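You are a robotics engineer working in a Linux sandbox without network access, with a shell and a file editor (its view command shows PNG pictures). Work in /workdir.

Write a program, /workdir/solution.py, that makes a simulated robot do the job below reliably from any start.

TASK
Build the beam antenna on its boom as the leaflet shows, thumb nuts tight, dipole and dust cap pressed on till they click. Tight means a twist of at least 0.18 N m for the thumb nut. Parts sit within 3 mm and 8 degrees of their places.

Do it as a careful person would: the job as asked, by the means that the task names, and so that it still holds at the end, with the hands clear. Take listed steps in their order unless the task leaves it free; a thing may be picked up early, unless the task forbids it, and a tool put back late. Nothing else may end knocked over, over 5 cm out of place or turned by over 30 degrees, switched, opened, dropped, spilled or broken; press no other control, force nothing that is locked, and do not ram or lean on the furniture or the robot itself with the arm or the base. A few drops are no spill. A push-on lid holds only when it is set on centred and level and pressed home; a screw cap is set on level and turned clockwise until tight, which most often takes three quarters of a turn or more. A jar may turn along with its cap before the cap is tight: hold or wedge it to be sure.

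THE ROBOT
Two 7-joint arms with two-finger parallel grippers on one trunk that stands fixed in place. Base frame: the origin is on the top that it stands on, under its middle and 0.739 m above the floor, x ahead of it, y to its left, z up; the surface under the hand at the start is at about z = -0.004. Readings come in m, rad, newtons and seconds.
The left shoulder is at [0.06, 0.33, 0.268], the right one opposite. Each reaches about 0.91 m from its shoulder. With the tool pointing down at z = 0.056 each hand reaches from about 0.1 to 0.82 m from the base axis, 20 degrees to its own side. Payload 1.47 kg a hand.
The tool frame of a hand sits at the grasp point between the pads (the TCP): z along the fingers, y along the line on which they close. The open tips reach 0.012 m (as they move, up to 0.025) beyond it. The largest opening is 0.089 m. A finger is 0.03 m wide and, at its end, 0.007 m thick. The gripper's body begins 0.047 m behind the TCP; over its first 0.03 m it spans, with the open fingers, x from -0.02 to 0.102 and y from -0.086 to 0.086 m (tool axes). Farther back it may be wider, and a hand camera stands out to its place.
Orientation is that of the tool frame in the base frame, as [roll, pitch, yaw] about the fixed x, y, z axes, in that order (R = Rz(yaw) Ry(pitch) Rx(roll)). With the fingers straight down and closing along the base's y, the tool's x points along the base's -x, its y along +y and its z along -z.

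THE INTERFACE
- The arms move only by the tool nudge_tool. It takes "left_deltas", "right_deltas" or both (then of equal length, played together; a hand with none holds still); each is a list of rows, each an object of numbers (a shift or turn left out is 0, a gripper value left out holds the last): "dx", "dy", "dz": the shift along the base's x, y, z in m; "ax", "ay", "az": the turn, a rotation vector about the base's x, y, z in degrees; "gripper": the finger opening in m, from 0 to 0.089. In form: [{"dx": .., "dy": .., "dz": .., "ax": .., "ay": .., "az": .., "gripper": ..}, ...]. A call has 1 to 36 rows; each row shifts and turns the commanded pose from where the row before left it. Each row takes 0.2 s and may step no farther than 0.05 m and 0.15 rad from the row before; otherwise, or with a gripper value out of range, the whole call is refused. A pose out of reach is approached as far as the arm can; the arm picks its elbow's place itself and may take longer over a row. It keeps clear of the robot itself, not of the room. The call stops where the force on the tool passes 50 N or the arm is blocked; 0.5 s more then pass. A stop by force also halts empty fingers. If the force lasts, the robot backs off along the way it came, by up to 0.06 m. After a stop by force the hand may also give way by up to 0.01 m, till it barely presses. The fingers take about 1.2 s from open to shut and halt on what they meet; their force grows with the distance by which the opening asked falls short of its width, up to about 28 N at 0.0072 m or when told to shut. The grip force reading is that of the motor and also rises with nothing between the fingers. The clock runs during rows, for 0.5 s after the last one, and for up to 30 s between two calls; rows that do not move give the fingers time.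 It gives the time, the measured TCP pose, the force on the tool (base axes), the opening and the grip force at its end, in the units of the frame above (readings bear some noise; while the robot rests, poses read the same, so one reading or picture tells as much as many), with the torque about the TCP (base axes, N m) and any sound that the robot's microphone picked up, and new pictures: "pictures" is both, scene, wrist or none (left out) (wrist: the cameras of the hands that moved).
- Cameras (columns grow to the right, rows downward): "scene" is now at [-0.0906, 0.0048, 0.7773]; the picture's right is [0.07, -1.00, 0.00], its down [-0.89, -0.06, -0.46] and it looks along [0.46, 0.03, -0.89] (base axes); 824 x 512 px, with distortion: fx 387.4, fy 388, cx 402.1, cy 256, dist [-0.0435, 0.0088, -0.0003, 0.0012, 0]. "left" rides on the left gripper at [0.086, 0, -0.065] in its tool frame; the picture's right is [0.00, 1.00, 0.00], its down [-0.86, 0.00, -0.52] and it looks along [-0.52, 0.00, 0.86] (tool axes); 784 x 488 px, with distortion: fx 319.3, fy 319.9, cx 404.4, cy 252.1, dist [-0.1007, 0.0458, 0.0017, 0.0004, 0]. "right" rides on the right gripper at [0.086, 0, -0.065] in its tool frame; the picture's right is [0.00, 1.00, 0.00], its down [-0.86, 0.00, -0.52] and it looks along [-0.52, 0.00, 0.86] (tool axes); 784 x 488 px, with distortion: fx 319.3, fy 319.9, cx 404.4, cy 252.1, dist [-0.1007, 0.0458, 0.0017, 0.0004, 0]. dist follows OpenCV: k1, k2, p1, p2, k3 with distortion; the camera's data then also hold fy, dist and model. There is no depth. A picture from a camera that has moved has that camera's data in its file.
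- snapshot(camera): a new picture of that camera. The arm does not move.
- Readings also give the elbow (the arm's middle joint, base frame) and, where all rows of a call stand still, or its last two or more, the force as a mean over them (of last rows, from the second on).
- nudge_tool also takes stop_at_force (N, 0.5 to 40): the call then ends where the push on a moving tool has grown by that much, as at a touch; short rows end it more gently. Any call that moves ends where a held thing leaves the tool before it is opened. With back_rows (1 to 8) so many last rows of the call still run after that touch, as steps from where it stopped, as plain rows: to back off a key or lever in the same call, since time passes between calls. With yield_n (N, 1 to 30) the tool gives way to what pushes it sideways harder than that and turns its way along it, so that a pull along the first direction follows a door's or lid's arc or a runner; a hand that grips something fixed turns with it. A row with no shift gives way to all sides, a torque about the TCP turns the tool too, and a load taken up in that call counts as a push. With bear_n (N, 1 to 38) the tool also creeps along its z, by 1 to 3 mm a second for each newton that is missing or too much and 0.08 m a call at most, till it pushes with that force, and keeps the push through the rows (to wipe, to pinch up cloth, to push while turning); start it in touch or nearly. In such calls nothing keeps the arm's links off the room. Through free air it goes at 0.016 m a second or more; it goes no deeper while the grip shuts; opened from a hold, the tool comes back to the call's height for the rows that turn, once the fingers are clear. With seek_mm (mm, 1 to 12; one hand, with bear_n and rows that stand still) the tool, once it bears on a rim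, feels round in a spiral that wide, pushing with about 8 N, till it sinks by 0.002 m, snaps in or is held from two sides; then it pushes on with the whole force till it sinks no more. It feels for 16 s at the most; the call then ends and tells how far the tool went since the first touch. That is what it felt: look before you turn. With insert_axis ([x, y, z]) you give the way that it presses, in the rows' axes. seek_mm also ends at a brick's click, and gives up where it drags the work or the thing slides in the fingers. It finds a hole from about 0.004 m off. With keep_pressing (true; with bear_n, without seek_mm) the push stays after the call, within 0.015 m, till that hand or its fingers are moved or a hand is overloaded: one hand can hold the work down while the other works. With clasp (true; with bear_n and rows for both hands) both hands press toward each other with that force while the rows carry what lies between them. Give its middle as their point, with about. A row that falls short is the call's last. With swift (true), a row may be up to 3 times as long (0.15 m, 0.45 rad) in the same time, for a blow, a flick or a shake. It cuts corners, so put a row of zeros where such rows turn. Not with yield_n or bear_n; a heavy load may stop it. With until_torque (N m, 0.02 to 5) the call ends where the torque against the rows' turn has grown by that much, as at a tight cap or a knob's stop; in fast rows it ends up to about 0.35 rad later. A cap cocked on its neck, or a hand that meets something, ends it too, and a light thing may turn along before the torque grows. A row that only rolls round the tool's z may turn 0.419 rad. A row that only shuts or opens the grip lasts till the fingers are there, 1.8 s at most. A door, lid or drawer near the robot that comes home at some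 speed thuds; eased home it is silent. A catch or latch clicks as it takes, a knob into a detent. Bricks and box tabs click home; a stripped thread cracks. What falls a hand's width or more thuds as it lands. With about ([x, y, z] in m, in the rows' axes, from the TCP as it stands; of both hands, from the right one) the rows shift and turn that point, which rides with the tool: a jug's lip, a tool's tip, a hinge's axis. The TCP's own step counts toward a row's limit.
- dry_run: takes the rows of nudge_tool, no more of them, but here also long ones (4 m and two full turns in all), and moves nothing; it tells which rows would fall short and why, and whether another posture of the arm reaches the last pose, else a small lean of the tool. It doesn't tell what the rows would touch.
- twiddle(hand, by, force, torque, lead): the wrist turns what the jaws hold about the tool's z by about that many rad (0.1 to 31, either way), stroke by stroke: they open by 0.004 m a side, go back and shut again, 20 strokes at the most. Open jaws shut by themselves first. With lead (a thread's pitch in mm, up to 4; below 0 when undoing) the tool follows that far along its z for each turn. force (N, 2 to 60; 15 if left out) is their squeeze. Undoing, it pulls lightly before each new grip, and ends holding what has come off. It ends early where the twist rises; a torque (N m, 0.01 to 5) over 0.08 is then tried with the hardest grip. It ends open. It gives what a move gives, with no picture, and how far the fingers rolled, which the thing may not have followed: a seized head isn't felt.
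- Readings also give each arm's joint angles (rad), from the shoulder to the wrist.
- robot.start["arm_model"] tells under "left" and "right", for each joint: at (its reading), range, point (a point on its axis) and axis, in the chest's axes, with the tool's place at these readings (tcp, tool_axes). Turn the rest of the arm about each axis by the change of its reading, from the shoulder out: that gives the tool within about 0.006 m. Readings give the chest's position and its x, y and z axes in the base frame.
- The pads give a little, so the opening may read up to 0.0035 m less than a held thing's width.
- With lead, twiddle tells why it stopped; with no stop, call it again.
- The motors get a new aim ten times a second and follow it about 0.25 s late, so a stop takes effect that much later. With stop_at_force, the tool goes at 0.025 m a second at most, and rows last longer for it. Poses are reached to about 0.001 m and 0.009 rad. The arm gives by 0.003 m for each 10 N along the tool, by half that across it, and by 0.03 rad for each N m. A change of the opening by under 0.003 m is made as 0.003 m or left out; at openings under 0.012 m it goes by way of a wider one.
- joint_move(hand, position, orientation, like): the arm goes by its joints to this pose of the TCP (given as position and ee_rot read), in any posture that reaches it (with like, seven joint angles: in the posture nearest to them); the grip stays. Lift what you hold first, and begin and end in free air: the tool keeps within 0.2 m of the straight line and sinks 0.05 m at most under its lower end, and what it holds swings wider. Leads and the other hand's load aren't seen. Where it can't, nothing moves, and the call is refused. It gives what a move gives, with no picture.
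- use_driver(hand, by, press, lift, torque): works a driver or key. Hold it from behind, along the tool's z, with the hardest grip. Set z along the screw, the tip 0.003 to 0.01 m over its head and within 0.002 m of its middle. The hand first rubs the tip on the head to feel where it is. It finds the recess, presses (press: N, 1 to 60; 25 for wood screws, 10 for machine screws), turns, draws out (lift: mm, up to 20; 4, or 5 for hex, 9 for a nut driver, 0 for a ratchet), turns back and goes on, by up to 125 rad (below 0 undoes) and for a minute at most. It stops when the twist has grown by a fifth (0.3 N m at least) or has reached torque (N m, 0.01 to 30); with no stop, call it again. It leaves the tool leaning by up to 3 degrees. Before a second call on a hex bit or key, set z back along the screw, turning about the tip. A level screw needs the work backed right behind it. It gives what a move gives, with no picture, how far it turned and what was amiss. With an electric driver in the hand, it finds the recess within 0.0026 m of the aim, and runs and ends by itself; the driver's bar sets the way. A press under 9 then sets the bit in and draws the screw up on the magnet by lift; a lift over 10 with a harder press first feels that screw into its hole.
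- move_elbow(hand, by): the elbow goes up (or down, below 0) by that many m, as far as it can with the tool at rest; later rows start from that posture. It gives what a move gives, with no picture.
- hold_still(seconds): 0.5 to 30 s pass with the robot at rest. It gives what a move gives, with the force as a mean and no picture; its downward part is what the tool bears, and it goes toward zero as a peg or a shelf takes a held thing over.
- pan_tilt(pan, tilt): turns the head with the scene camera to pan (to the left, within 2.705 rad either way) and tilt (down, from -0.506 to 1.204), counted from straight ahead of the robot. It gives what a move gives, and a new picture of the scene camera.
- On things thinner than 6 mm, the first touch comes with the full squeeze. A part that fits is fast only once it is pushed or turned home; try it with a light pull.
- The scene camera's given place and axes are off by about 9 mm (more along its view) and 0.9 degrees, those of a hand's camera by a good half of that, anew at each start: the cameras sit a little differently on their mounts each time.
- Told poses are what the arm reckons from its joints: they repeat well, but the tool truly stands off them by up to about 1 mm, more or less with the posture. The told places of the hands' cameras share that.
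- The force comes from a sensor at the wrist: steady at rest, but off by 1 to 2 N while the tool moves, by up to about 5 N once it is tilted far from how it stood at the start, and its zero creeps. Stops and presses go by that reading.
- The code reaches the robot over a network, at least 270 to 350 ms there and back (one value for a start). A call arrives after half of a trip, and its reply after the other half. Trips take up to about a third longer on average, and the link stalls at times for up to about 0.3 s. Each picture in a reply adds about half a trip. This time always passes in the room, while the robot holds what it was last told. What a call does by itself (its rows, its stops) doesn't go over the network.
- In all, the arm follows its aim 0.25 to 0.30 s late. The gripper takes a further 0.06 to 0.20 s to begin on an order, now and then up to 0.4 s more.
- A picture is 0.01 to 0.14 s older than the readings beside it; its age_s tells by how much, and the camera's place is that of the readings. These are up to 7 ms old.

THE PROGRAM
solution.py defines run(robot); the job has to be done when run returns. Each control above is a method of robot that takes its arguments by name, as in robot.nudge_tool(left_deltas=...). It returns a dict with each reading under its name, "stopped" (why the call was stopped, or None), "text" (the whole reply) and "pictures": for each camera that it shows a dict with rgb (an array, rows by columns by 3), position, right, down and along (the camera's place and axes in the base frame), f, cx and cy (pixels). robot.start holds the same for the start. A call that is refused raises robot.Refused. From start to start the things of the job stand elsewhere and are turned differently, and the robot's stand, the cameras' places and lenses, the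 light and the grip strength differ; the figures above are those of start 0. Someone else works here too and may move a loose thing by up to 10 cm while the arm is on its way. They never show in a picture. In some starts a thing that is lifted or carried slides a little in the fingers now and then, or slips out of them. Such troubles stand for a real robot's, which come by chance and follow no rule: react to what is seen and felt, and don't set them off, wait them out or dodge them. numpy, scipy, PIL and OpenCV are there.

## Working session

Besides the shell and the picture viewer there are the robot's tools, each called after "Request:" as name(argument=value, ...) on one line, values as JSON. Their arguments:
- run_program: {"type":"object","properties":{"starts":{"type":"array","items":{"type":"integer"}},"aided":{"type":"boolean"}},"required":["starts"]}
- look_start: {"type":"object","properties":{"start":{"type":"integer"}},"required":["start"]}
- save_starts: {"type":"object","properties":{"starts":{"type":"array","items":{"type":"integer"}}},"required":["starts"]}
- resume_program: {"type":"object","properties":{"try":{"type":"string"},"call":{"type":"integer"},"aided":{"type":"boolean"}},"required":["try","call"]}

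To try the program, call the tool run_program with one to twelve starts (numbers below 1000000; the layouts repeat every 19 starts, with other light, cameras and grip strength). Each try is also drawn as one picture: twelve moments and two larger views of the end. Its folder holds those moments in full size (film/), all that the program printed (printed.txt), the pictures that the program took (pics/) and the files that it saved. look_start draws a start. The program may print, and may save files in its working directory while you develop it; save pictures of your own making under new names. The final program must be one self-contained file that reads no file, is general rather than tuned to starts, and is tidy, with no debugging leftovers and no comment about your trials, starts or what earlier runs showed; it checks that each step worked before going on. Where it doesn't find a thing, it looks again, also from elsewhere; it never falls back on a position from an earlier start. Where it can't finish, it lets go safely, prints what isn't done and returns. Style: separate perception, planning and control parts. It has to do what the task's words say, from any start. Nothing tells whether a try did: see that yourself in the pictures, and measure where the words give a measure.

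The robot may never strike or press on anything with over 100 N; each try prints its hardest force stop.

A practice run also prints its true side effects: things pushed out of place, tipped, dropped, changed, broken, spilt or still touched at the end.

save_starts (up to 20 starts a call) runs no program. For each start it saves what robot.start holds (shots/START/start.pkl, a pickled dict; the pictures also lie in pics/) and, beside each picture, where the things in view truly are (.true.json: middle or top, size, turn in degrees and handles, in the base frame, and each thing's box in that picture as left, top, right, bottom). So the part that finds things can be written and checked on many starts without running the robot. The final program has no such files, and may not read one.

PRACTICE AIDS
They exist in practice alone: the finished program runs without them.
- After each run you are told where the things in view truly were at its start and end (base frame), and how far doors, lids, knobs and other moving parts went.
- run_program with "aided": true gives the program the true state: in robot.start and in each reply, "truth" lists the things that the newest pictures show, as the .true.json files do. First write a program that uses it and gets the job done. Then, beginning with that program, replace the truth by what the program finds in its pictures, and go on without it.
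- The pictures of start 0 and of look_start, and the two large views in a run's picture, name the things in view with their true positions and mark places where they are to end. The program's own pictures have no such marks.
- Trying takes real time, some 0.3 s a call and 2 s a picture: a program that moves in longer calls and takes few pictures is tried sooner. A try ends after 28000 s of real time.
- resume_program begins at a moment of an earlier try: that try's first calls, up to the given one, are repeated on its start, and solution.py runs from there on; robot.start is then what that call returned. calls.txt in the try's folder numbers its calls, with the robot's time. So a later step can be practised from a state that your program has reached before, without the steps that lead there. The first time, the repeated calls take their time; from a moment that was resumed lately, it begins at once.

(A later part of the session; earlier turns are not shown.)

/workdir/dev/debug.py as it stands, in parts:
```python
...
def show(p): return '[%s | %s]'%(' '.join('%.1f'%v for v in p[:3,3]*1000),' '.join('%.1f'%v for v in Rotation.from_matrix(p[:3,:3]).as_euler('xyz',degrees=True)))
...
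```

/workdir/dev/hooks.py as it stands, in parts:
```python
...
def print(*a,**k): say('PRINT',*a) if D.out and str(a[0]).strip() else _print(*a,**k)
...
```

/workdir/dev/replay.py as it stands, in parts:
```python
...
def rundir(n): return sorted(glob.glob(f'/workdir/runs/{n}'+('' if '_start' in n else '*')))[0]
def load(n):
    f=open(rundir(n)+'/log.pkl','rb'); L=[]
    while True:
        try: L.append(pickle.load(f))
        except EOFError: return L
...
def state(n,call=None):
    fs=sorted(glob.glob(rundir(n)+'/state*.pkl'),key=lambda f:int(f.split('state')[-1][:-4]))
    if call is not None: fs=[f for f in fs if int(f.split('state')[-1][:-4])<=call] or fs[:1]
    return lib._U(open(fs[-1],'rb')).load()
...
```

```bash
cd /workdir; sed -n 1,170p src/f_plan.py; cat src/d_scene.py; head -20 runs/041_start201/trace.txt; cat dev/x_201r.py
```

```text
def box(frame, x, y, z):
    """An obstacle with the given ranges (mm) in a frame."""
    ranges = np.array([x, y, z]) * MM
    return frame @ pose(ranges.mean(1)), np.abs(np.diff(ranges)[:, 0]) / 2


def box_corners(obstacle):
    frame, half = obstacle
    return apply(frame, block(*np.outer(half, (-1, 1))))


class Sighting:
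    """A place where a loose part seems to lie; each view that agrees adds to its votes."""

    def __init__(self, kind, place, votes):
        self.kind, self.place, self.votes = kind, place, votes

    def is_at(self, kind, place):
        return self.kind is kind and length(self.place[:2, 3] - place[:2, 3]) < (0.06 if kind.long else 0.022)


class Bench:
    """What is known to stand on the bench. Its frame is where the boom first stood, square to the wall."""

    X_RANGE, Y_RANGE = (-0.53, 0.66), (-0.42, 0.35)

    def __init__(self, boom, shoulders):
        self.frame = self.boom = boom
        self.shoulders = shoulders
        self.leaflet = self.board = self.rack = None
        self.built = []
        self.loose = []
        self.failed_grips = []
        self.clutter = False

    @property
    def level(self):
        return self.boom[2, 3]

    def foot_box(self):
        return box(self.boom, (-113, 107), (-60, 60), (0, 15))

    def boom_boxes(self):
        boxes = [box(self.boom, (-194, 194), (-10.5, 10.5), (49, BOOM_TOP)),
                 box(self.boom, (-23, 17), (-20, 20), (15, 50)),
                 box(self.boom, (SOCKET_PLACE - 15, SOCKET_PLACE + 15), (-20, 20), (BOOM_TOP, SOCKET_TOP))]
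        boxes += [box(self.boom, (x - 3, x + 3), (-3, 3), (BOOM_TOP, STUD_TOP)) for x in STUD_PLACES]
        return boxes + [box(self.boom @ seat.place, *ranges) for seat in self.built for ranges in seat.kind.bounds]

    @staticmethod
    def mast_boxes():
        return [box(np.eye(4), (-55, 55), (-55, 55), (-10, 25)), box(np.eye(4), (-60, 75), (-28, 28), (25, 135)),
                box(pose(0.12 * Z, turn(-9.5 * DEG * Y)), (-30, 25), (-25, 25), (0, 400))]

    def leaflet_boxes(self, depth=3):
        """The leaflet's stand, with its slanting panel taken to be this thick."""
        panel = self.leaflet @ pose(-96 * MM * Y, turn(62.1 * DEG * X))
        return [box(panel, (-211, 211), (0, 299), (-depth, 2)), box(self.leaflet, (-211, 211), (-96, 97), (0, 2)),
                box(self.leaflet, (-110, 110), (0, 97), (0, 170))]

    def plate_boxes(self):
        """The dark patches under the arms."""
        return [box(pose([*s[:2], self.level]), (-94, 84), (-68, 68), (0, 8)) for s in self.shoulders]

    def furniture(self):
        """The wall, the neighbouring jobs, the head, and the larger things of this job."""
        boxes = [box(self.frame, (-2000, 2000), (358, 900), (0, 2000)),
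                 box(self.frame, (660, 1500), (-350, 360), (0, 200)),
                 box(self.frame, (820, 1500), (150, 360), (0, 280)),
                 box(self.frame, (-1500, -518), (-110, 140), (0, 40)),
                 box(self.frame, (-555, -515), (65, 115), (0, 92)),
                 box(self.frame, (-1500, -760), (-200, 140), (0, 100)),
                 box(self.frame, (-1500, -700), (140, 360), (0, 280)),
                 box(np.eye(4), (-170, -20), (-60, 60), (450, 860)),
                 box(self.board, (-95, 95), (-100, 100), (0, 8)), self.foot_box()]
        boxes += [box(self.rack, *ranges) for ranges in RACK_BLOCKS if self.rack is not None]
        return boxes + self.boom_boxes() + self.mast_boxes() + self.leaflet_boxes(130)

    def obstacles(self):
        parts = [box(s.place, *ranges) for s in self.loose if s.votes > 1.2 for ranges in s.kind.bounds]
        return self.furniture() + parts

    def height_over(self, points):
        """How far points are from what a part could lie on."""
        return np.minimum(points[..., 2] - self.level, box_distance(self.furniture(), points))

    def distance(self, points):
        """How far points are from the bench top, from all on it, and from the zones kept free around the arms' feet."""
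        zone = np.interp(points[..., 2] / MM, (0, 25, 40, 100, 135, 200), (65, 69, 79, 76, 55, -200)) * MM
        return np.min([points[..., 2] - self.level, box_distance(self.obstacles(), points)]
                      + [length((points - shoulder)[..., :2]) - zone for shoulder in self.shoulders], 0)

    def masks(self, view):
        """Pixels that show tall furniture; those that show dark plates; and those on top of the boom's foot."""
        groups = (self.boom_boxes() + self.mast_boxes() + self.leaflet_boxes(), self.plate_boxes() + [self.foot_box()],
                  [box(self.boom, (-107, 101), (-54, 54), (14, 15))])
        return [view.silhouette([fine_edges(box_corners(b)) for b in boxes], np.eye(4), 2) for boxes in groups]

    def note(self, top):
        """Takes in what a top view shows, and doubts what it should show but does not."""
        self.clutter = np.where(top.open, top.coloured, self.clutter)
        confirmed = []
        wanted = dict.fromkeys(seat.kind for seat in SEATS if seat not in self.built)
        for kind in wanted:
            for place, suits in top.spots(kind):
                if length((place[:3, 3] - self.shoulders)[:, :2]).min() < 68 * MM:
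                    continue
                sighting = next((s for s in self.loose if s.is_at(kind, place)), None)
                if sighting is None:
                    sighting = Sighting(kind, place, 0)
                    self.loose.append(sighting)
                if 3 * suits > 0.8 * sighting.votes:
                    sighting.place = place
                sighting.votes = max(sighting.votes, min(sighting.votes + suits, 3 * suits))
                confirmed.append(sighting)
        for sighting in self.loose:
            if sighting not in confirmed and top.sees(sighting.place[:3, 3]):
                sighting.votes -= 1
        self.loose = [s for s in self.loose if s.votes > 0 and s.kind in wanted]

    def forget(self, kind, place):
        """Drops the sightings that a part with this pose accounts for."""
        def within(sighting):
            return kind.shape.distance(apply(inverse(place), sighting.place[None, :3, 3]))[0] < 6 * MM
        self.loose = [s for s in self.loose if not s.is_at(kind, place) and not within(s)]

    def distrust(self, tool):
        """An extra cost for a tool pose that is like one at which a grip has failed."""
        cost = 0
        for failed in self.failed_grips:
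            change = inverse(failed) @ tool
            turns = np.arccos(np.clip([abs(change[1, 1]), change[2, 2]], -1, 1))
            cost += 5 * np.exp(-length(np.r_[change[:3, 3] / (7 * MM), turns / (25 * DEG)]) ** 2)
        return cost

    def doubt_around(self, place):
        for sighting in self.loose:
            if length(sighting.place[:3, 3] - place[:3, 3]) < 0.1:
                sighting.votes = min(sighting.votes, 0.1)

    def expect(self, kind, place):
        self.forget(kind, place)
        self.loose.append(Sighting(kind, place, 3.5))

    def free_room(self, points):
        """How much bare bench, with no part of the antenna to come over it, lies around the spots under the points."""
        boxes = self.obstacles() + [box(self.boom, (-200, 200), (-90, 90), (-100, 100))]
        clutter = np.pad(cv2.erode(self.clutter.astype(np.uint8), brush(5))[1:-1, 1:-1], 1, constant_values=1)
        cells = (apply(inverse(self.frame), points)[..., :2] - [self.X_RANGE[0], self.Y_RANGE[0]]) / TopView.CELL
        columns, rows = np.clip(cells, 0, np.array(clutter.shape[::-1]) - 1).astype(int).T
        rooms = [cv2.distanceTransform(1 - clutter, cv2.DIST_L2, 3)[rows, columns].T * TopView.CELL,
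                 box_distance(boxes, points * [1, 1, 0] + self.level * Z), points[..., 0] - 0.06]
        return np.min(rooms + [length((points - shoulder)[..., :2]) - 0.14 for shoulder in self.shoulders], 0)

    def free_spots(self, room, near):
        """A few spots on the bench that are near a point and have about this much room."""
        x, y = np.meshgrid(np.arange(*self.X_RANGE, 0.04), np.arange(*self.Y_RANGE, 0.04))
        spots = apply(self.frame, np.c_[x.ravel(), y.ravel(), 0 * x.ravel()])
        return spots[np.argsort(length(spots - near) + 12 * np.maximum(room - self.free_room(spots), 0))[:14:2]]


def box_distance(boxes, points):
    nearest = np.inf
    for frame, half in boxes:
        over = np.abs((points - frame[:3, 3]) @ frame[:3, :3]) - half
        outside = np.maximum(over, 0)
        depth = np.minimum(np.maximum(np.maximum(over[..., 0], over[..., 1]), over[..., 2]), 0)
        nearest = np.minimum(nearest, np.sqrt(np.einsum("...i,...i", outside, outside)) + depth)


def find_boom(view):
    """The boom ahead of the robot, from the head camera; None if it does not show."""
    ahead = pose([0.35, 0, -4 * MM], turn(-np.pi / 2 * Z))
    boom, merit = scan(view, BOOM, ahead, (0.15, 0.3), 8 * MM, 27 * DEG, 3 * DEG)
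    return fit_pose([view], BOOM, boom, leeway((10, 10, 1), (0.1, 0.1, 3)), (5, 3, 2, 2)) if merit > 0.45 else None


def level_on_boom(view, boom):
    """Corrects the head camera's pose so that it sees the boom where it is known to be."""
    seen, _ = scan(view, BOOM, boom, (0.048, 0.048), 4 * MM, 3 * DEG, 1.5 * DEG)
    seen = fit_pose([view], BOOM, seen, leeway(10, (0.3, 0.3, 2)), (4, 3, 2, 2))
    view.pose = boom @ inverse(seen) @ view.pose


def find_flat(view, shape, around, spans):
    """A large thing that stands level on the bench near a pose."""
    place, _ = scan(view, shape, around, spans, 6 * MM, 15 * DEG, 2.5 * DEG)
    return fit_pose([view], shape, place, leeway((6, 6, 0.1), (0.01, 0.01, 3)), (4, 3, 2))


def follow_boom(views, boom, span):
    """The boom after it may have been shifted by up to the span."""
    guesses = [boom]
    for view in views if span else ():
        rough, _ = scan(view, BOOM, boom, (span, span), 6 * MM, 20 * DEG, 2 * DEG)
        guesses.append(scan(view, BOOM, rough, (8 * MM, 8 * MM), 2 * MM, 2 * DEG, DEG)[0])
    return best_fit(views, BOOM, guesses, leeway((3, 3, 0.05), (0.01, 0.01, 1)), (10, 7, 4, 3, 2, 2))


def find_rack(views, around):
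    """The wooden rack for the long parts, near a pose, and how well the views bear it out."""
    guesses = [scan(view, RACK, around, (0.18, 0.1), 5 * MM, 33 * DEG, 3 * DEG)[0] for view in views]
    return best_fit(views, RACK, guesses, leeway((6, 6, 0.1), (0.01, 0.01, 3)), (8, 6, 4, 3, 2))
  0    0 ['stopped', 'text', 'time_s', 'left_position', 'left_ee_rot', 'left_force', 'left_wrist_torque', 'left_opening', 'left_finger_force', 'left_joint angles', 'left_elbow', 'right_position', 'right_ee_rot', 'right_force', 'right_wrist_torque', 'right_opening', 'right_finger_force', 'right_joint angles', 'right_elbow', 'chest position', 'chest axes', 'head pan, tilt', 'taken', 'truth', 'pictures', 'arm_model'] ['left']
 16  304 calibrate [3.9 0.6 10.0 | 0.3 0.0 0.4] [356.3 -73.3 -5.7 | -0.0 -0.0 -87.7] 0.82
 45  354 calibrate [1.5 -1.6 -2.6 | -0.1 -0.1 -0.5] [357.5 -73.7 -6.1 | -0.0 -0.0 -87.7] 0.77
 57  374 ## build saddle 271 mm from the red end
 63  384 identify saddle [359.5 -588.9 4.2 | -0.0 -0.0 -142.7] 0.72 err [-0.5  0.1 -0.8] yaw 37.0 tilt 0
 63  384 take right grip(w24 lean0 c0.5) slant 0 spare 16
 76  406 inspect [-0.  -0.6  0.1] sup 0.72 open 24.0 err [-0.7 -0.5 -0.5] yaw 37.0 tilt 0
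 81  415 inspect [-0.1 -0.1  0. ] sup 0.80 open 24.0 err [-0.  -0.8 -0.7] yaw 92.0 tilt 0
 87  425 hole: part [-0.  -0.3 21.3] seen [-0.  -0.2 -0.1] cam [ 0.  1. -0.] F [ 0.2 -0.1 -0.2]
 96  438 on_seat -0.0 err [-0.4 -0.6 -0.3] yaw 92.0 tilt 0
 96  438 ## build saddle 356 mm from the red end
103  449 identify saddle [356.1 -213.4 3.2 | -0.0 0.0 -179.7] 0.55 err [-0.9 -0.4 -1.8] yaw 2.0 tilt 0
107  457 identify saddle [357.1 -213.8 4.5 | 0.0 -0.0 2.4] 0.69 err [ 0.1 -0.8 -0.5] yaw 2.0 tilt 0
107  457 ## _swing_boom  right saddle [357.1 -213.8 4.5 | 0.0 -0.0 2.4]
113  478 ## find_boom_again  right
122  494 PRINT the saddle had to be brought into the open; trying again
130  508 identify saddle [357.0 -213.8 4.3 | 0.0 -0.0 2.9] 0.61 err [ 0.  -0.8 -0.7] yaw 2.0 tilt 0
134  516 identify saddle [357.0 -213.8 4.2 | 0.0 -0.0 3.0] 0.69 err [ 0.  -0.8 -0.8] yaw 2.0 tilt 0
134  516 ## shove right False [-85.  -4.   0.] [ 0.78 -0.26 -0.57]
138  536    > nudge_tool {'stop_at_force': 6} z37.6 F [-2.7, -0.8, 0.2] stopped in row 11 (right hand): the force on the tool changed by as much as was asked; the commanded pose now lies on the row's line, as far along as the tool got
def experiment(robot):
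    st=dict(pickle.load(open('/workdir/shots/201/start.pkl','rb')))
    say(list(robot.start), list(robot.start['pictures']))
    class F: start=st; Refused=robot.Refused
    j=Job(F); j.link.robot=robot
    j.link.call('hold_still',seconds=0.5)
    j.link.readings['pictures']=st['pictures']
    j.set_up(); j.scout.bench.built+=SEATS[:2]
    for s in SEATS[2:4]: j.build(s)
    j.finish()
```

```bash
cd /workdir/dev; cat lib.py | head -40; cat > t_dip.py <<'E'
from replay import *
import replay
n='041_start201'
L=load(n)
files=sorted(glob.glob(rundir(n)+'/pics/*.png'),key=lambda f:int(os.path.basename(f).split('_')[0]))
print([os.path.basename(f) for f in files[:30]])
print([(i,list(l[2]['pictures'])) for i,l in enumerate(L[:60]) if not isinstance(l[2],str) and l[2]['pictures']])
S=state(n,57); print(type(S), [type(s) for s in S]); 
for st in (57,96,233,272,318,361,408,657):
    S=state(n,st); B=S[0]
    print(st,[(s.place[:3,3].round(3),round(s.votes,2)) for s in B.loose if s.kind.name=='dipole'])
print(B.leaflet.round(3),B.board.round(3),B.rack)
E
python3 t_dip.py
```

```text
import os
os.environ['OMP_NUM_THREADS']=os.environ['OPENBLAS_NUM_THREADS']='1'
import pickle,sys,glob,json,time
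for f in sorted(glob.glob('/workdir/src/*.py')): exec(compile(open(f).read(),f,'exec'))
np.set_printoptions(precision=2, suppress=True, linewidth=170)
def truth(s):
    th={}
    for c in ('scene','left','right'):
        for x in json.load(open(f'/workdir/shots/{s}/pics/000_{c}.true.json'))['things']: th[(x['name'],tuple(x['centre']))]=x
    return list(th.values())
def start(s): return pickle.load(open(f'/workdir/shots/{s}/start.pkl','rb'))
def show(p): return '[%s | %s]'%(' '.join('%.1f'%v for v in p[:3,3]*1000),' '.join('%.1f'%v for v in Rotation.from_matrix(p[:3,:3]).as_euler('xyz',degrees=True)))
def draw(v,S,place,sc=3,half=70,c=None,gamma=1,more=()):
    c=v.project(place[:3,3]) if c is None else np.array(c)
    hx,hy=(half,half) if np.isscalar(half) else half
    M=np.array([[sc,0,sc*(hx-c[0])],[0,sc,sc*(hy-c[1])]],float)
    src=(255*(v.rgb/255)**gamma).astype(np.uint8); src[...,2][v.blocked>0]=np.minimum(255,src[...,2][v.blocked>0].astype(int)+50)
    im=cv2.warpAffine(src,M,(int(2*hx*sc),int(2*hy*sc)),flags=cv2.INTER_CUBIC)
    for S,place in [(S,place),*more]:
        if S is None: continue
        e=Edges(v,S,place,3)
        for p,m,s in zip(e.pixels,e.miss,e.strength):
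            cv2.circle(im,tuple(np.round(M@np.r_[p,1]).astype(int)),1,(0,255,0) if s>0.5 and abs(m)<1 else (255,0,0),-1)
    return im
def save(rows,name='v'):
    R=[]
    for r in rows:
        h=max(i.shape[0] for i in r); R.append(np.hstack([np.pad(i,((0,h-i.shape[0]+2),(0,2),(0,0))) for i in r]))
    w=max(i.shape[1] for i in R)
    cv2.imwrite(f'/workdir/pics/{name}.png',np.vstack([np.pad(i,((0,0),(0,w-i.shape[1]),(0,0))) for i in R])[...,::-1])
def grid(ims,n): return [ims[i:i+n] for i in range(0,len(ims),n)]
if os.path.exists('/workdir/pics/v.png') and not os.environ.get('KEEP'): os.remove('/workdir/pics/v.png')
['195_left.png', '199_left.png', '202_left.png', '206_left.png', '209_left.png', '212_left.png', '215_left.png', '219_left.png', '223_left.png', '226_left.png', '231_right.png', '234_right.png', '237_right.png', '240_right.png', '244_right.png', '247_right.png', '250_right.png', '253_right.png', '257_right.png', '260_right.png', '263_right.png', '268_right.png', '272_right.png', '277_right.png', '283_right.png', '299_right.png', '303_right.png', '306_right.png', '310_right.png', '320_right.png']
[(0, ['left']), (4, ['left']), (7, ['left']), (10, ['left']), (13, ['left']), (16, ['left']), (19, ['left']), (22, ['left']), (26, ['left']), (29, ['left']), (33, ['right']), (36, ['right']), (39, ['right']), (42, ['right']), (45, ['right']), (48, ['right']), (51, ['right']), (54, ['right']), (57, ['right'])]
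<class 'list'> [<class 'dict'>, <class 'dict'>, <class 'dict'>, <class 'dict'>]Traceback (most recent call last):
  File "/workdir/dev/t_dip.py", line 11, in <module>
    print(st,[(s.place[:3,3].round(3),round(s.votes,2)) for s in B.loose if s.kind.name=='dipole'])
                                                                 ^^^^^^^
AttributeError: 'dict' object has no attribute 'loose'
```

```bash
cd /workdir/dev; cat debug.py | head -120; cat > t_dip.py <<'E'
from replay import *
import replay
n='041_start201'
S=state(n,57); print([list(s) for s in S]); 
E
python3 t_dip.py
```

```text
# ---- debug ----
import os, pickle, time, traceback, functools
cv2.setNumThreads(1)
np.set_printoptions(precision=2, suppress=True, linewidth=170)
def show(p): return '[%s | %s]'%(' '.join('%.1f'%v for v in p[:3,3]*1000),' '.join('%.1f'%v for v in Rotation.from_matrix(p[:3,:3]).as_euler('xyz',degrees=True)))
class D: log=None; n=0; t=0; truth=[]; out=None; job=None; calls=[]
def say(*a):
    line='%3d %4.0f '%(D.n,D.t)+' '.join(str(x) for x in a)
    if D.out: D.out.write(line+'\n'); D.out.flush()
    else: _print(line)
def _slim(r):
    r=dict(r); r['pictures']={c:{k:v for k,v in p.items() if k!='rgb'} for c,p in (r.get('pictures') or {}).items()}; return r
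def _fmt(v):
    if isinstance(v,np.ndarray) and v.shape==(4,4): return show(v)
    if isinstance(v,(float,np.floating)): return '%.4g'%v
    if isinstance(v,(Kind,Seat)): return v.name[:18]
    if isinstance(v,Hand): return v.side
    if isinstance(v,Grip): return 'grip(w%.0f lean%.0f c%.1f)'%(v.width/MM,angle_between(v.tool[:3,2],-Z)/DEG,v.cost)
    if isinstance(v,tuple): return ' '.join(_fmt(x) for x in v)
    if isinstance(v,(bool,np.bool_,str,int)): return str(v)
    return ''
_call=Link.call
def _logged(self,name,**a):
    try: r=_call(self,name,**a)
    except Trouble as e:
        D.n+=1
        if D.log: pickle.dump((name,a,str(e)),D.log); D.log.flush()
        say('REFUSED',str(e)[:200]); raise
    D.n+=1; D.t=r.get('time_s',D.t)
    if r.get('truth'): D.truth=r['truth']
    if D.log: pickle.dump((name,a,_slim(r)),D.log); D.log.flush()
    extra=[l for l in r['text'].split('\n') if l and not l.startswith(('left','right','time_s','chest','head','Picture','picture'))]
    if name in('nudge_tool','twiddle','joint_move','hold_still') and (r.get('stopped') or name=='twiddle' or 'bear_n' in a or r.get('heard')):
        h=a.get('hand') or ('left' if 'left_deltas' in a else 'right')
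        say('   >',name,{k:v for k,v in a.items() if 'deltas' not in k and k not in('position','like','orientation','hand','insert_axis')},'z%.1f'%(r[h+'_position'][2]*1000),'F',r[h+'_force'],' | '.join(extra)[:260])
    return r
Link.call=_logged
def trace(owner,name,before=False):
    f=getattr(owner,name,None) if owner else globals().get(name)
    if f is None: return
    @functools.wraps(f)
    def g(*a,**k):
        if before: say('##',name,_fmt(a))
        try: r=f(*a,**k)
        except Trouble as e: say('!!',name,_fmt(a),'TROUBLE',e); raise
        if not before: say(name,_fmt(a),'->',_fmt(r))
        return r
    if owner: setattr(owner,name,g)
    else: globals()[name]=g
def true_near(kind,p):
    T=[x for x in D.truth if x['name'].endswith(kind.name)]
    if not T: return ''
    x=min(T,key=lambda x:length(np.array(x['centre'])-p[:3,3]))
    return 'err %s yaw %s tilt %s'%(((p[:3,3]-x['centre'])*1000).round(1),x.get('yaw'),x.get('tilt'))
exec(HOOKS)
_run=run
def run(robot):
    if type(robot).__name__ not in ('Replay','Sim'):
        D.log=open('log.pkl','wb'); D.out=open('trace.txt','w'); pickle.dump(('start',{},_slim(robot.start)),D.log)
    D.truth=robot.start.get('truth',[])
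    t=time.process_time()
    try: (globals().get('experiment') or _run)(robot)
    except Exception: say(traceback.format_exc())
    say('END cpu %.0f'%(time.process_time()-t))
    if D.log: print(' '*3000)
[['link', 'hands', 'bench', 'head_mount'], ['frame', 'boom', 'shoulders', 'leaflet', 'board', 'rack', 'built', 'loose', 'failed_grips', 'clutter'], ['link', 'side', 'arm', 'told_camera', 'mount', 'other', 'bench', 'boom', 'kind', 'held', 'width', 'setbacks', 'trail'], ['link', 'side', 'arm', 'told_camera', 'mount', 'other', 'bench', 'boom', 'kind', 'held', 'width', 'setbacks', 'trail']]
```

```bash
cd /workdir/dev; cat hooks.py; cat > t_dip.py <<'E'
from replay import *
import replay
n='041_start201'
for st in (57,96,233,272,318,361,408,657):
    S=state(n,st); B=S[1]
    print(st,[(s.place[:3,3].round(3),round(s.votes,2)) for s in B['loose'] if s.kind.name=='dipole'])
print(show(B['leaflet']),show(B['board']),show(B['rack']))
for st in (57,):
    S=state('033_start201',st); B=S[1]
    print(st,[(s.place[:3,3].round(3),round(s.votes,2)) for s in B['loose'] if s.kind.name=='dipole'])
print(show(B['leaflet']),show(B['board']))
E
python3 t_dip.py
```

```text
KINDS=[SADDLES,NUTS,CAPS,DIPOLES]+ELEMENTS
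def wrapm(owner,name):
    def deco(g):
        f=getattr(owner,name) if owner else globals()[name]
        h=lambda *a,**k: g(f,*a,**k)
        if owner: setattr(owner,name,staticmethod(h) if isinstance(owner.__dict__[name],staticmethod) else h)
        else: globals()[name]=h
    return deco
_print=print
def print(*a,**k): say('PRINT',*a) if D.out and str(a[0]).strip() else _print(*a,**k)
@wrapm(Job,'__init__')
def _(f,self,robot): f(self,robot); D.job=self
@wrapm(None,'calibrate')
def _(f,views,*a): r=f(views,*a); say('calibrate',_fmt(r),'%.2f'%support(views,BOOM,r[1])); return r
for o,n in ((Handler,'put_down'),(Handler,'pass_on'),(Fitter,'press_home'),(Scout,'find_boom_again'),(Scout,'near_seat'),(Handler,'_swing_boom')): trace(o,n,True)
@wrapm(Handler,'_plan_shove')
def _(f,hand,kind,place,shift,on_top):
    r=f(hand,kind,place,shift,on_top)
    if r: say('## shove',hand.side,on_top,(shift/MM).round(),r[0][:3,2].round(2))
    return r
@wrapm(None,'identify')
def _(f,views,kind,spot,bench):
    p,m=f(views,kind,spot,bench); record('identify',kind,[getattr(v,'n',0) for v in views],spot,p); say('identify',kind.name,show(p),'%.2f'%m,true_near(kind,p)); return p,m
@wrapm(Hand,'view')
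def _(f,self,*a): v=f(self,*a); v.n=D.n; return v
@wrapm(Scout,'examine')
def _(f,self,hand,kind,spot):
    r=f(self,hand,kind,spot)
    if not r: say('EMPTY',kind.name,show(spot))
    return r
@wrapm(Scout,'on_seat')
def _(f,self,hand,seat):
    r=f(self,hand,seat); say('on_seat',None if r is None else round(r/MM,1),true_near(seat.kind,shifted(hand.boom@seat.place,(r or 0)*Z))); return r
@wrapm(Handler,'_take')
def _(f,self,hand,kind,place,views,grip,opening,start):
    say('take',hand.side,_fmt(grip),'slant %.0f'%(angle_between((place@grip.tool)[:3,2],-Z)/DEG),'spare %.0f'%((opening-grip.width)/MM)); return f(self,hand,kind,place,views,grip,opening,start)
def record(*a):
    if D.log: _P(open('rec.pkl','ab')).dump((D.n,)+a)
@wrapm(Handler,'inspect')
def _(f,hand,*a):
    b=hand.held; v=f(hand,*a); record('inspect',hand.kind,b,hand.held)
    d=np.r_[(hand.held[:3,3]-b[:3,3])/MM,turn_vector(hand.held[:3,:3]@b[:3,:3].T)/DEG][[0,2,4]]
    say('inspect'+' SLID'*bool(abs(d).max()>1),d.round(1),'sup %.2f'%support([v],hand.kind.shape,hand.part),'open %.1f'%(hand.opening/MM),true_near(hand.kind,hand.part)); return v
@wrapm(Scout,'boom_in')
def _(f,self,hand,view,seat):
    r=f(self,hand,view,seat); D.seen=r
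    if r is None: say('BOOM not seen')
    return r
@wrapm(Fitter,'_find_hole')
def _(f,self,hand,seat,*a):
    r=f(self,hand,seat,*a); S=hand.boom@seat.place
    say('hole: part',(apply(inverse(S),hand.part[:3,3])/MM).round(1),'seen',(apply(inverse(S),(D.seen@seat.place)[:3,3])/MM).round(1),'cam',(S[:3,:3].T@hand.pose[:3,0]).round(1),'F',r.round(1)); return r
@wrapm(HoleSearch,'missed')
def _(f,self,aim,at,push): say('   miss',aim/MM,(at/MM).round(1),push.round(1)); f(self,aim,at,push)
class _P(pickle.Pickler):
    def persistent_id(s,o):
        if isinstance(o,Kind): return ('K',KINDS.index(o))
        if isinstance(o,Seat): return ('S',SEATS.index(o))
        if isinstance(o,Sighting): return ('G',(KINDS.index(o.kind),o.place.tolist(),float(o.votes)))
        if isinstance(o,(Hand,Link,Bench,Arm,View,Scout,Handler,Fitter)): return ('X',0)
class _U(pickle.Unpickler):
    def persistent_load(s,p): return KINDS[p[1]] if p[0]=='K' else SEATS[p[1]] if p[0]=='S' else Sighting(KINDS[p[1][0]],np.array(p[1][1]),p[1][2]) if p[0]=='G' else Ellipsis
def _objs(j): return [j.scout,j.scout.bench,*j.hands]
def dump(job):
    if D.log: _P(open('state%d.pkl'%D.n,'wb')).dump([dict(o.__dict__) for o in _objs(job)])
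@wrapm(Job,'build')
def _(f,self,seat): say('## build',seat.name); dump(self); return f(self,seat)
def revive(robot,run,call):
    d='/workdir/runs/'+run; S=_U(open(f'{d}/state{call}.pkl','rb')).load(); D.n=call
    class F: start=dict(pickle.load(open('/workdir/shots/0/start.pkl','rb'))); Refused=robot.Refused
    j=Job(F); j.link.robot=robot; j.link.readings.update(robot.start)
    j.scout.bench=Bench(S[1]['boom'],S[1]['shoulders'])
    for o,st in zip(_objs(j),S): o.__dict__.update({k:v for k,v in st.items() if v is not Ellipsis and k!='hands'})
    for h in j.hands: h.bench=j.scout.bench; h.arm=Arm(robot.start['arm_model'][h.side],np.array(j.link.readings['chest position']))
    j.handler=Handler(j.scout); j.fitter=Fitter(j.scout,j.handler)
    if type(robot).__name__!='Replay': j.link.call('hold_still',seconds=0.5)
    return j
57 [(array([-0.02,  0.33,  0.02]), 0.43), (array([ 0.54, -0.24,  0.02]), 1.29), (array([0.43, 0.44, 0.02]), 0.13), (array([0.26, 0.43, 0.02]), 0.12), (array([ 0.59, -0.2 ,  0.02]), 0.21), (array([ 0.68, -0.27,  0.02]), 0.14)]
96 [(array([-0.02,  0.33,  0.02]), 0.43), (array([ 0.54, -0.24,  0.02]), 1.29), (array([0.43, 0.44, 0.02]), 0.13), (array([0.26, 0.43, 0.02]), 0.12), (array([ 0.59, -0.2 ,  0.02]), 0.21), (array([ 0.68, -0.27,  0.02]), 0.14), (array([ 0.14, -0.7 ,  0.02]), 0.12)]
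233 [(array([-0.02,  0.33,  0.02]), 0.43), (array([0.43, 0.44, 0.02]), 0.13), (array([0.26, 0.43, 0.02]), 0.12), (array([ 0.59, -0.2 ,  0.02]), 0.21), (array([ 0.68, -0.27,  0.02]), 0.14), (array([ 0.14, -0.7 ,  0.02]), 0.12), (array([ 0.61, -0.29,  0.02]), 0.64), (array([ 0.46, -0.37,  0.02]), 0.9)]
272 [(array([-0.02,  0.33,  0.02]), 0.43), (array([0.28, 0.43, 0.02]), 0.48), (array([ 0.59, -0.2 ,  0.02]), 0.21), (array([ 0.68, -0.27,  0.02]), 0.14), (array([ 0.14, -0.7 ,  0.02]), 0.12), (array([ 0.61, -0.29,  0.02]), 0.64), (array([ 0.46, -0.37,  0.02]), 0.9), (array([0.03, 0.25, 0.02]), 0.26), (array([ 0.28, -0.01,  0.02]), 0.79)]
318 [(array([-0.02,  0.33,  0.02]), 0.43), (array([0.28, 0.43, 0.02]), 0.79), (array([ 0.59, -0.2 ,  0.02]), 0.21), (array([ 0.68, -0.27,  0.02]), 0.14), (array([ 0.14, -0.7 ,  0.02]), 0.12), (array([ 0.61, -0.29,  0.02]), 0.64), (array([ 0.46, -0.37,  0.02]), 0.9), (array([0.03, 0.25, 0.02]), 0.26), (array([ 0.28, -0.01,  0.02]), 0.79), (array([0.2 , 0.02, 0.02]), 0.13), (array([0.11, 0.26, 0.02]), 0.25), (array([0.43, 0.44, 0.02]), 0.04)]
361 [(array([-0.02,  0.33,  0.02]), 0.43), (array([ 0.59, -0.2 ,  0.02]), 0.21), (array([ 0.68, -0.27,  0.02]), 0.14), (array([ 0.14, -0.7 ,  0.02]), 0.12), (array([ 0.61, -0.29,  0.02]), 0.64), (array([ 0.46, -0.37,  0.02]), 0.9), (array([0.03, 0.25, 0.02]), 0.26), (array([ 0.28, -0.01,  0.02]), 0.79), (array([0.11, 0.26, 0.02]), 0.25), (array([ 0.24, -0.08,  0.02]), 0.44), (array([ 0.17, -0.05,  0.02]), 0.37)]
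408 [(array([-0.02,  0.33,  0.02]), 0.43), (array([ 0.59, -0.2 ,  0.02]), 0.21), (array([ 0.68, -0.27,  0.02]), 0.14), (array([ 0.14, -0.7 ,  0.02]), 0.12), (array([ 0.61, -0.29,  0.02]), 0.64), (array([ 0.46, -0.37,  0.02]), 0.9), (array([0.03, 0.25, 0.02]), 0.26), (array([ 0.28, -0.01,  0.02]), 0.79), (array([0.12, 0.26, 0.02]), 0.39), (array([ 0.24, -0.08,  0.02]), 0.44), (array([ 0.17, -0.05,  0.02]), 0.37), (array([0.28, 0.43, 0.02]), 0.32)]
657 [(array([-0.02,  0.33,  0.02]), 0.43), (array([ 0.59, -0.2 ,  0.02]), 0.21), (array([ 0.68, -0.27,  0.02]), 0.55), (array([ 0.14, -0.7 ,  0.02]), 0.12), (array([0.03, 0.25, 0.02]), 0.26), (array([ 0.28, -0.01,  0.02]), 0.79), (array([0.12, 0.26, 0.02]), 0.39), (array([0.28, 0.43, 0.02]), 0.32), (array([ 0.33, -0.34,  0.02]), 0.1), (array([ 0.47, -0.33,  0.02]), 0.24), (array([ 0.48, -0.45,  0.02]), 0.22), (array([ 0.41, -0.33,  0.02]), 0.14), (array([ 0.53, -0.24,  0.02]), 0.09)]
[536.6 22.6 -6.1 | -0.0 -0.0 -80.5] [390.6 -409.7 -5.9 | -0.0 -0.0 -87.5] [397.1 280.0 -6.2 | -0.0 -0.0 -60.7]
57 [(array([-0.02,  0.33,  0.02]), 0.39), (array([0.44, 0.23, 0.02]), 2.67), (array([0.04, 0.25, 0.02]), 0.03), (array([0.43, 0.44, 0.02]), 0.15), (array([0.26, 0.43, 0.02]), 0.04)]
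[610.8 -60.4 -6.1 | -0.0 -0.0 -87.5] [390.6 -405.6 -5.8 | -0.0 -0.0 -87.4]
```

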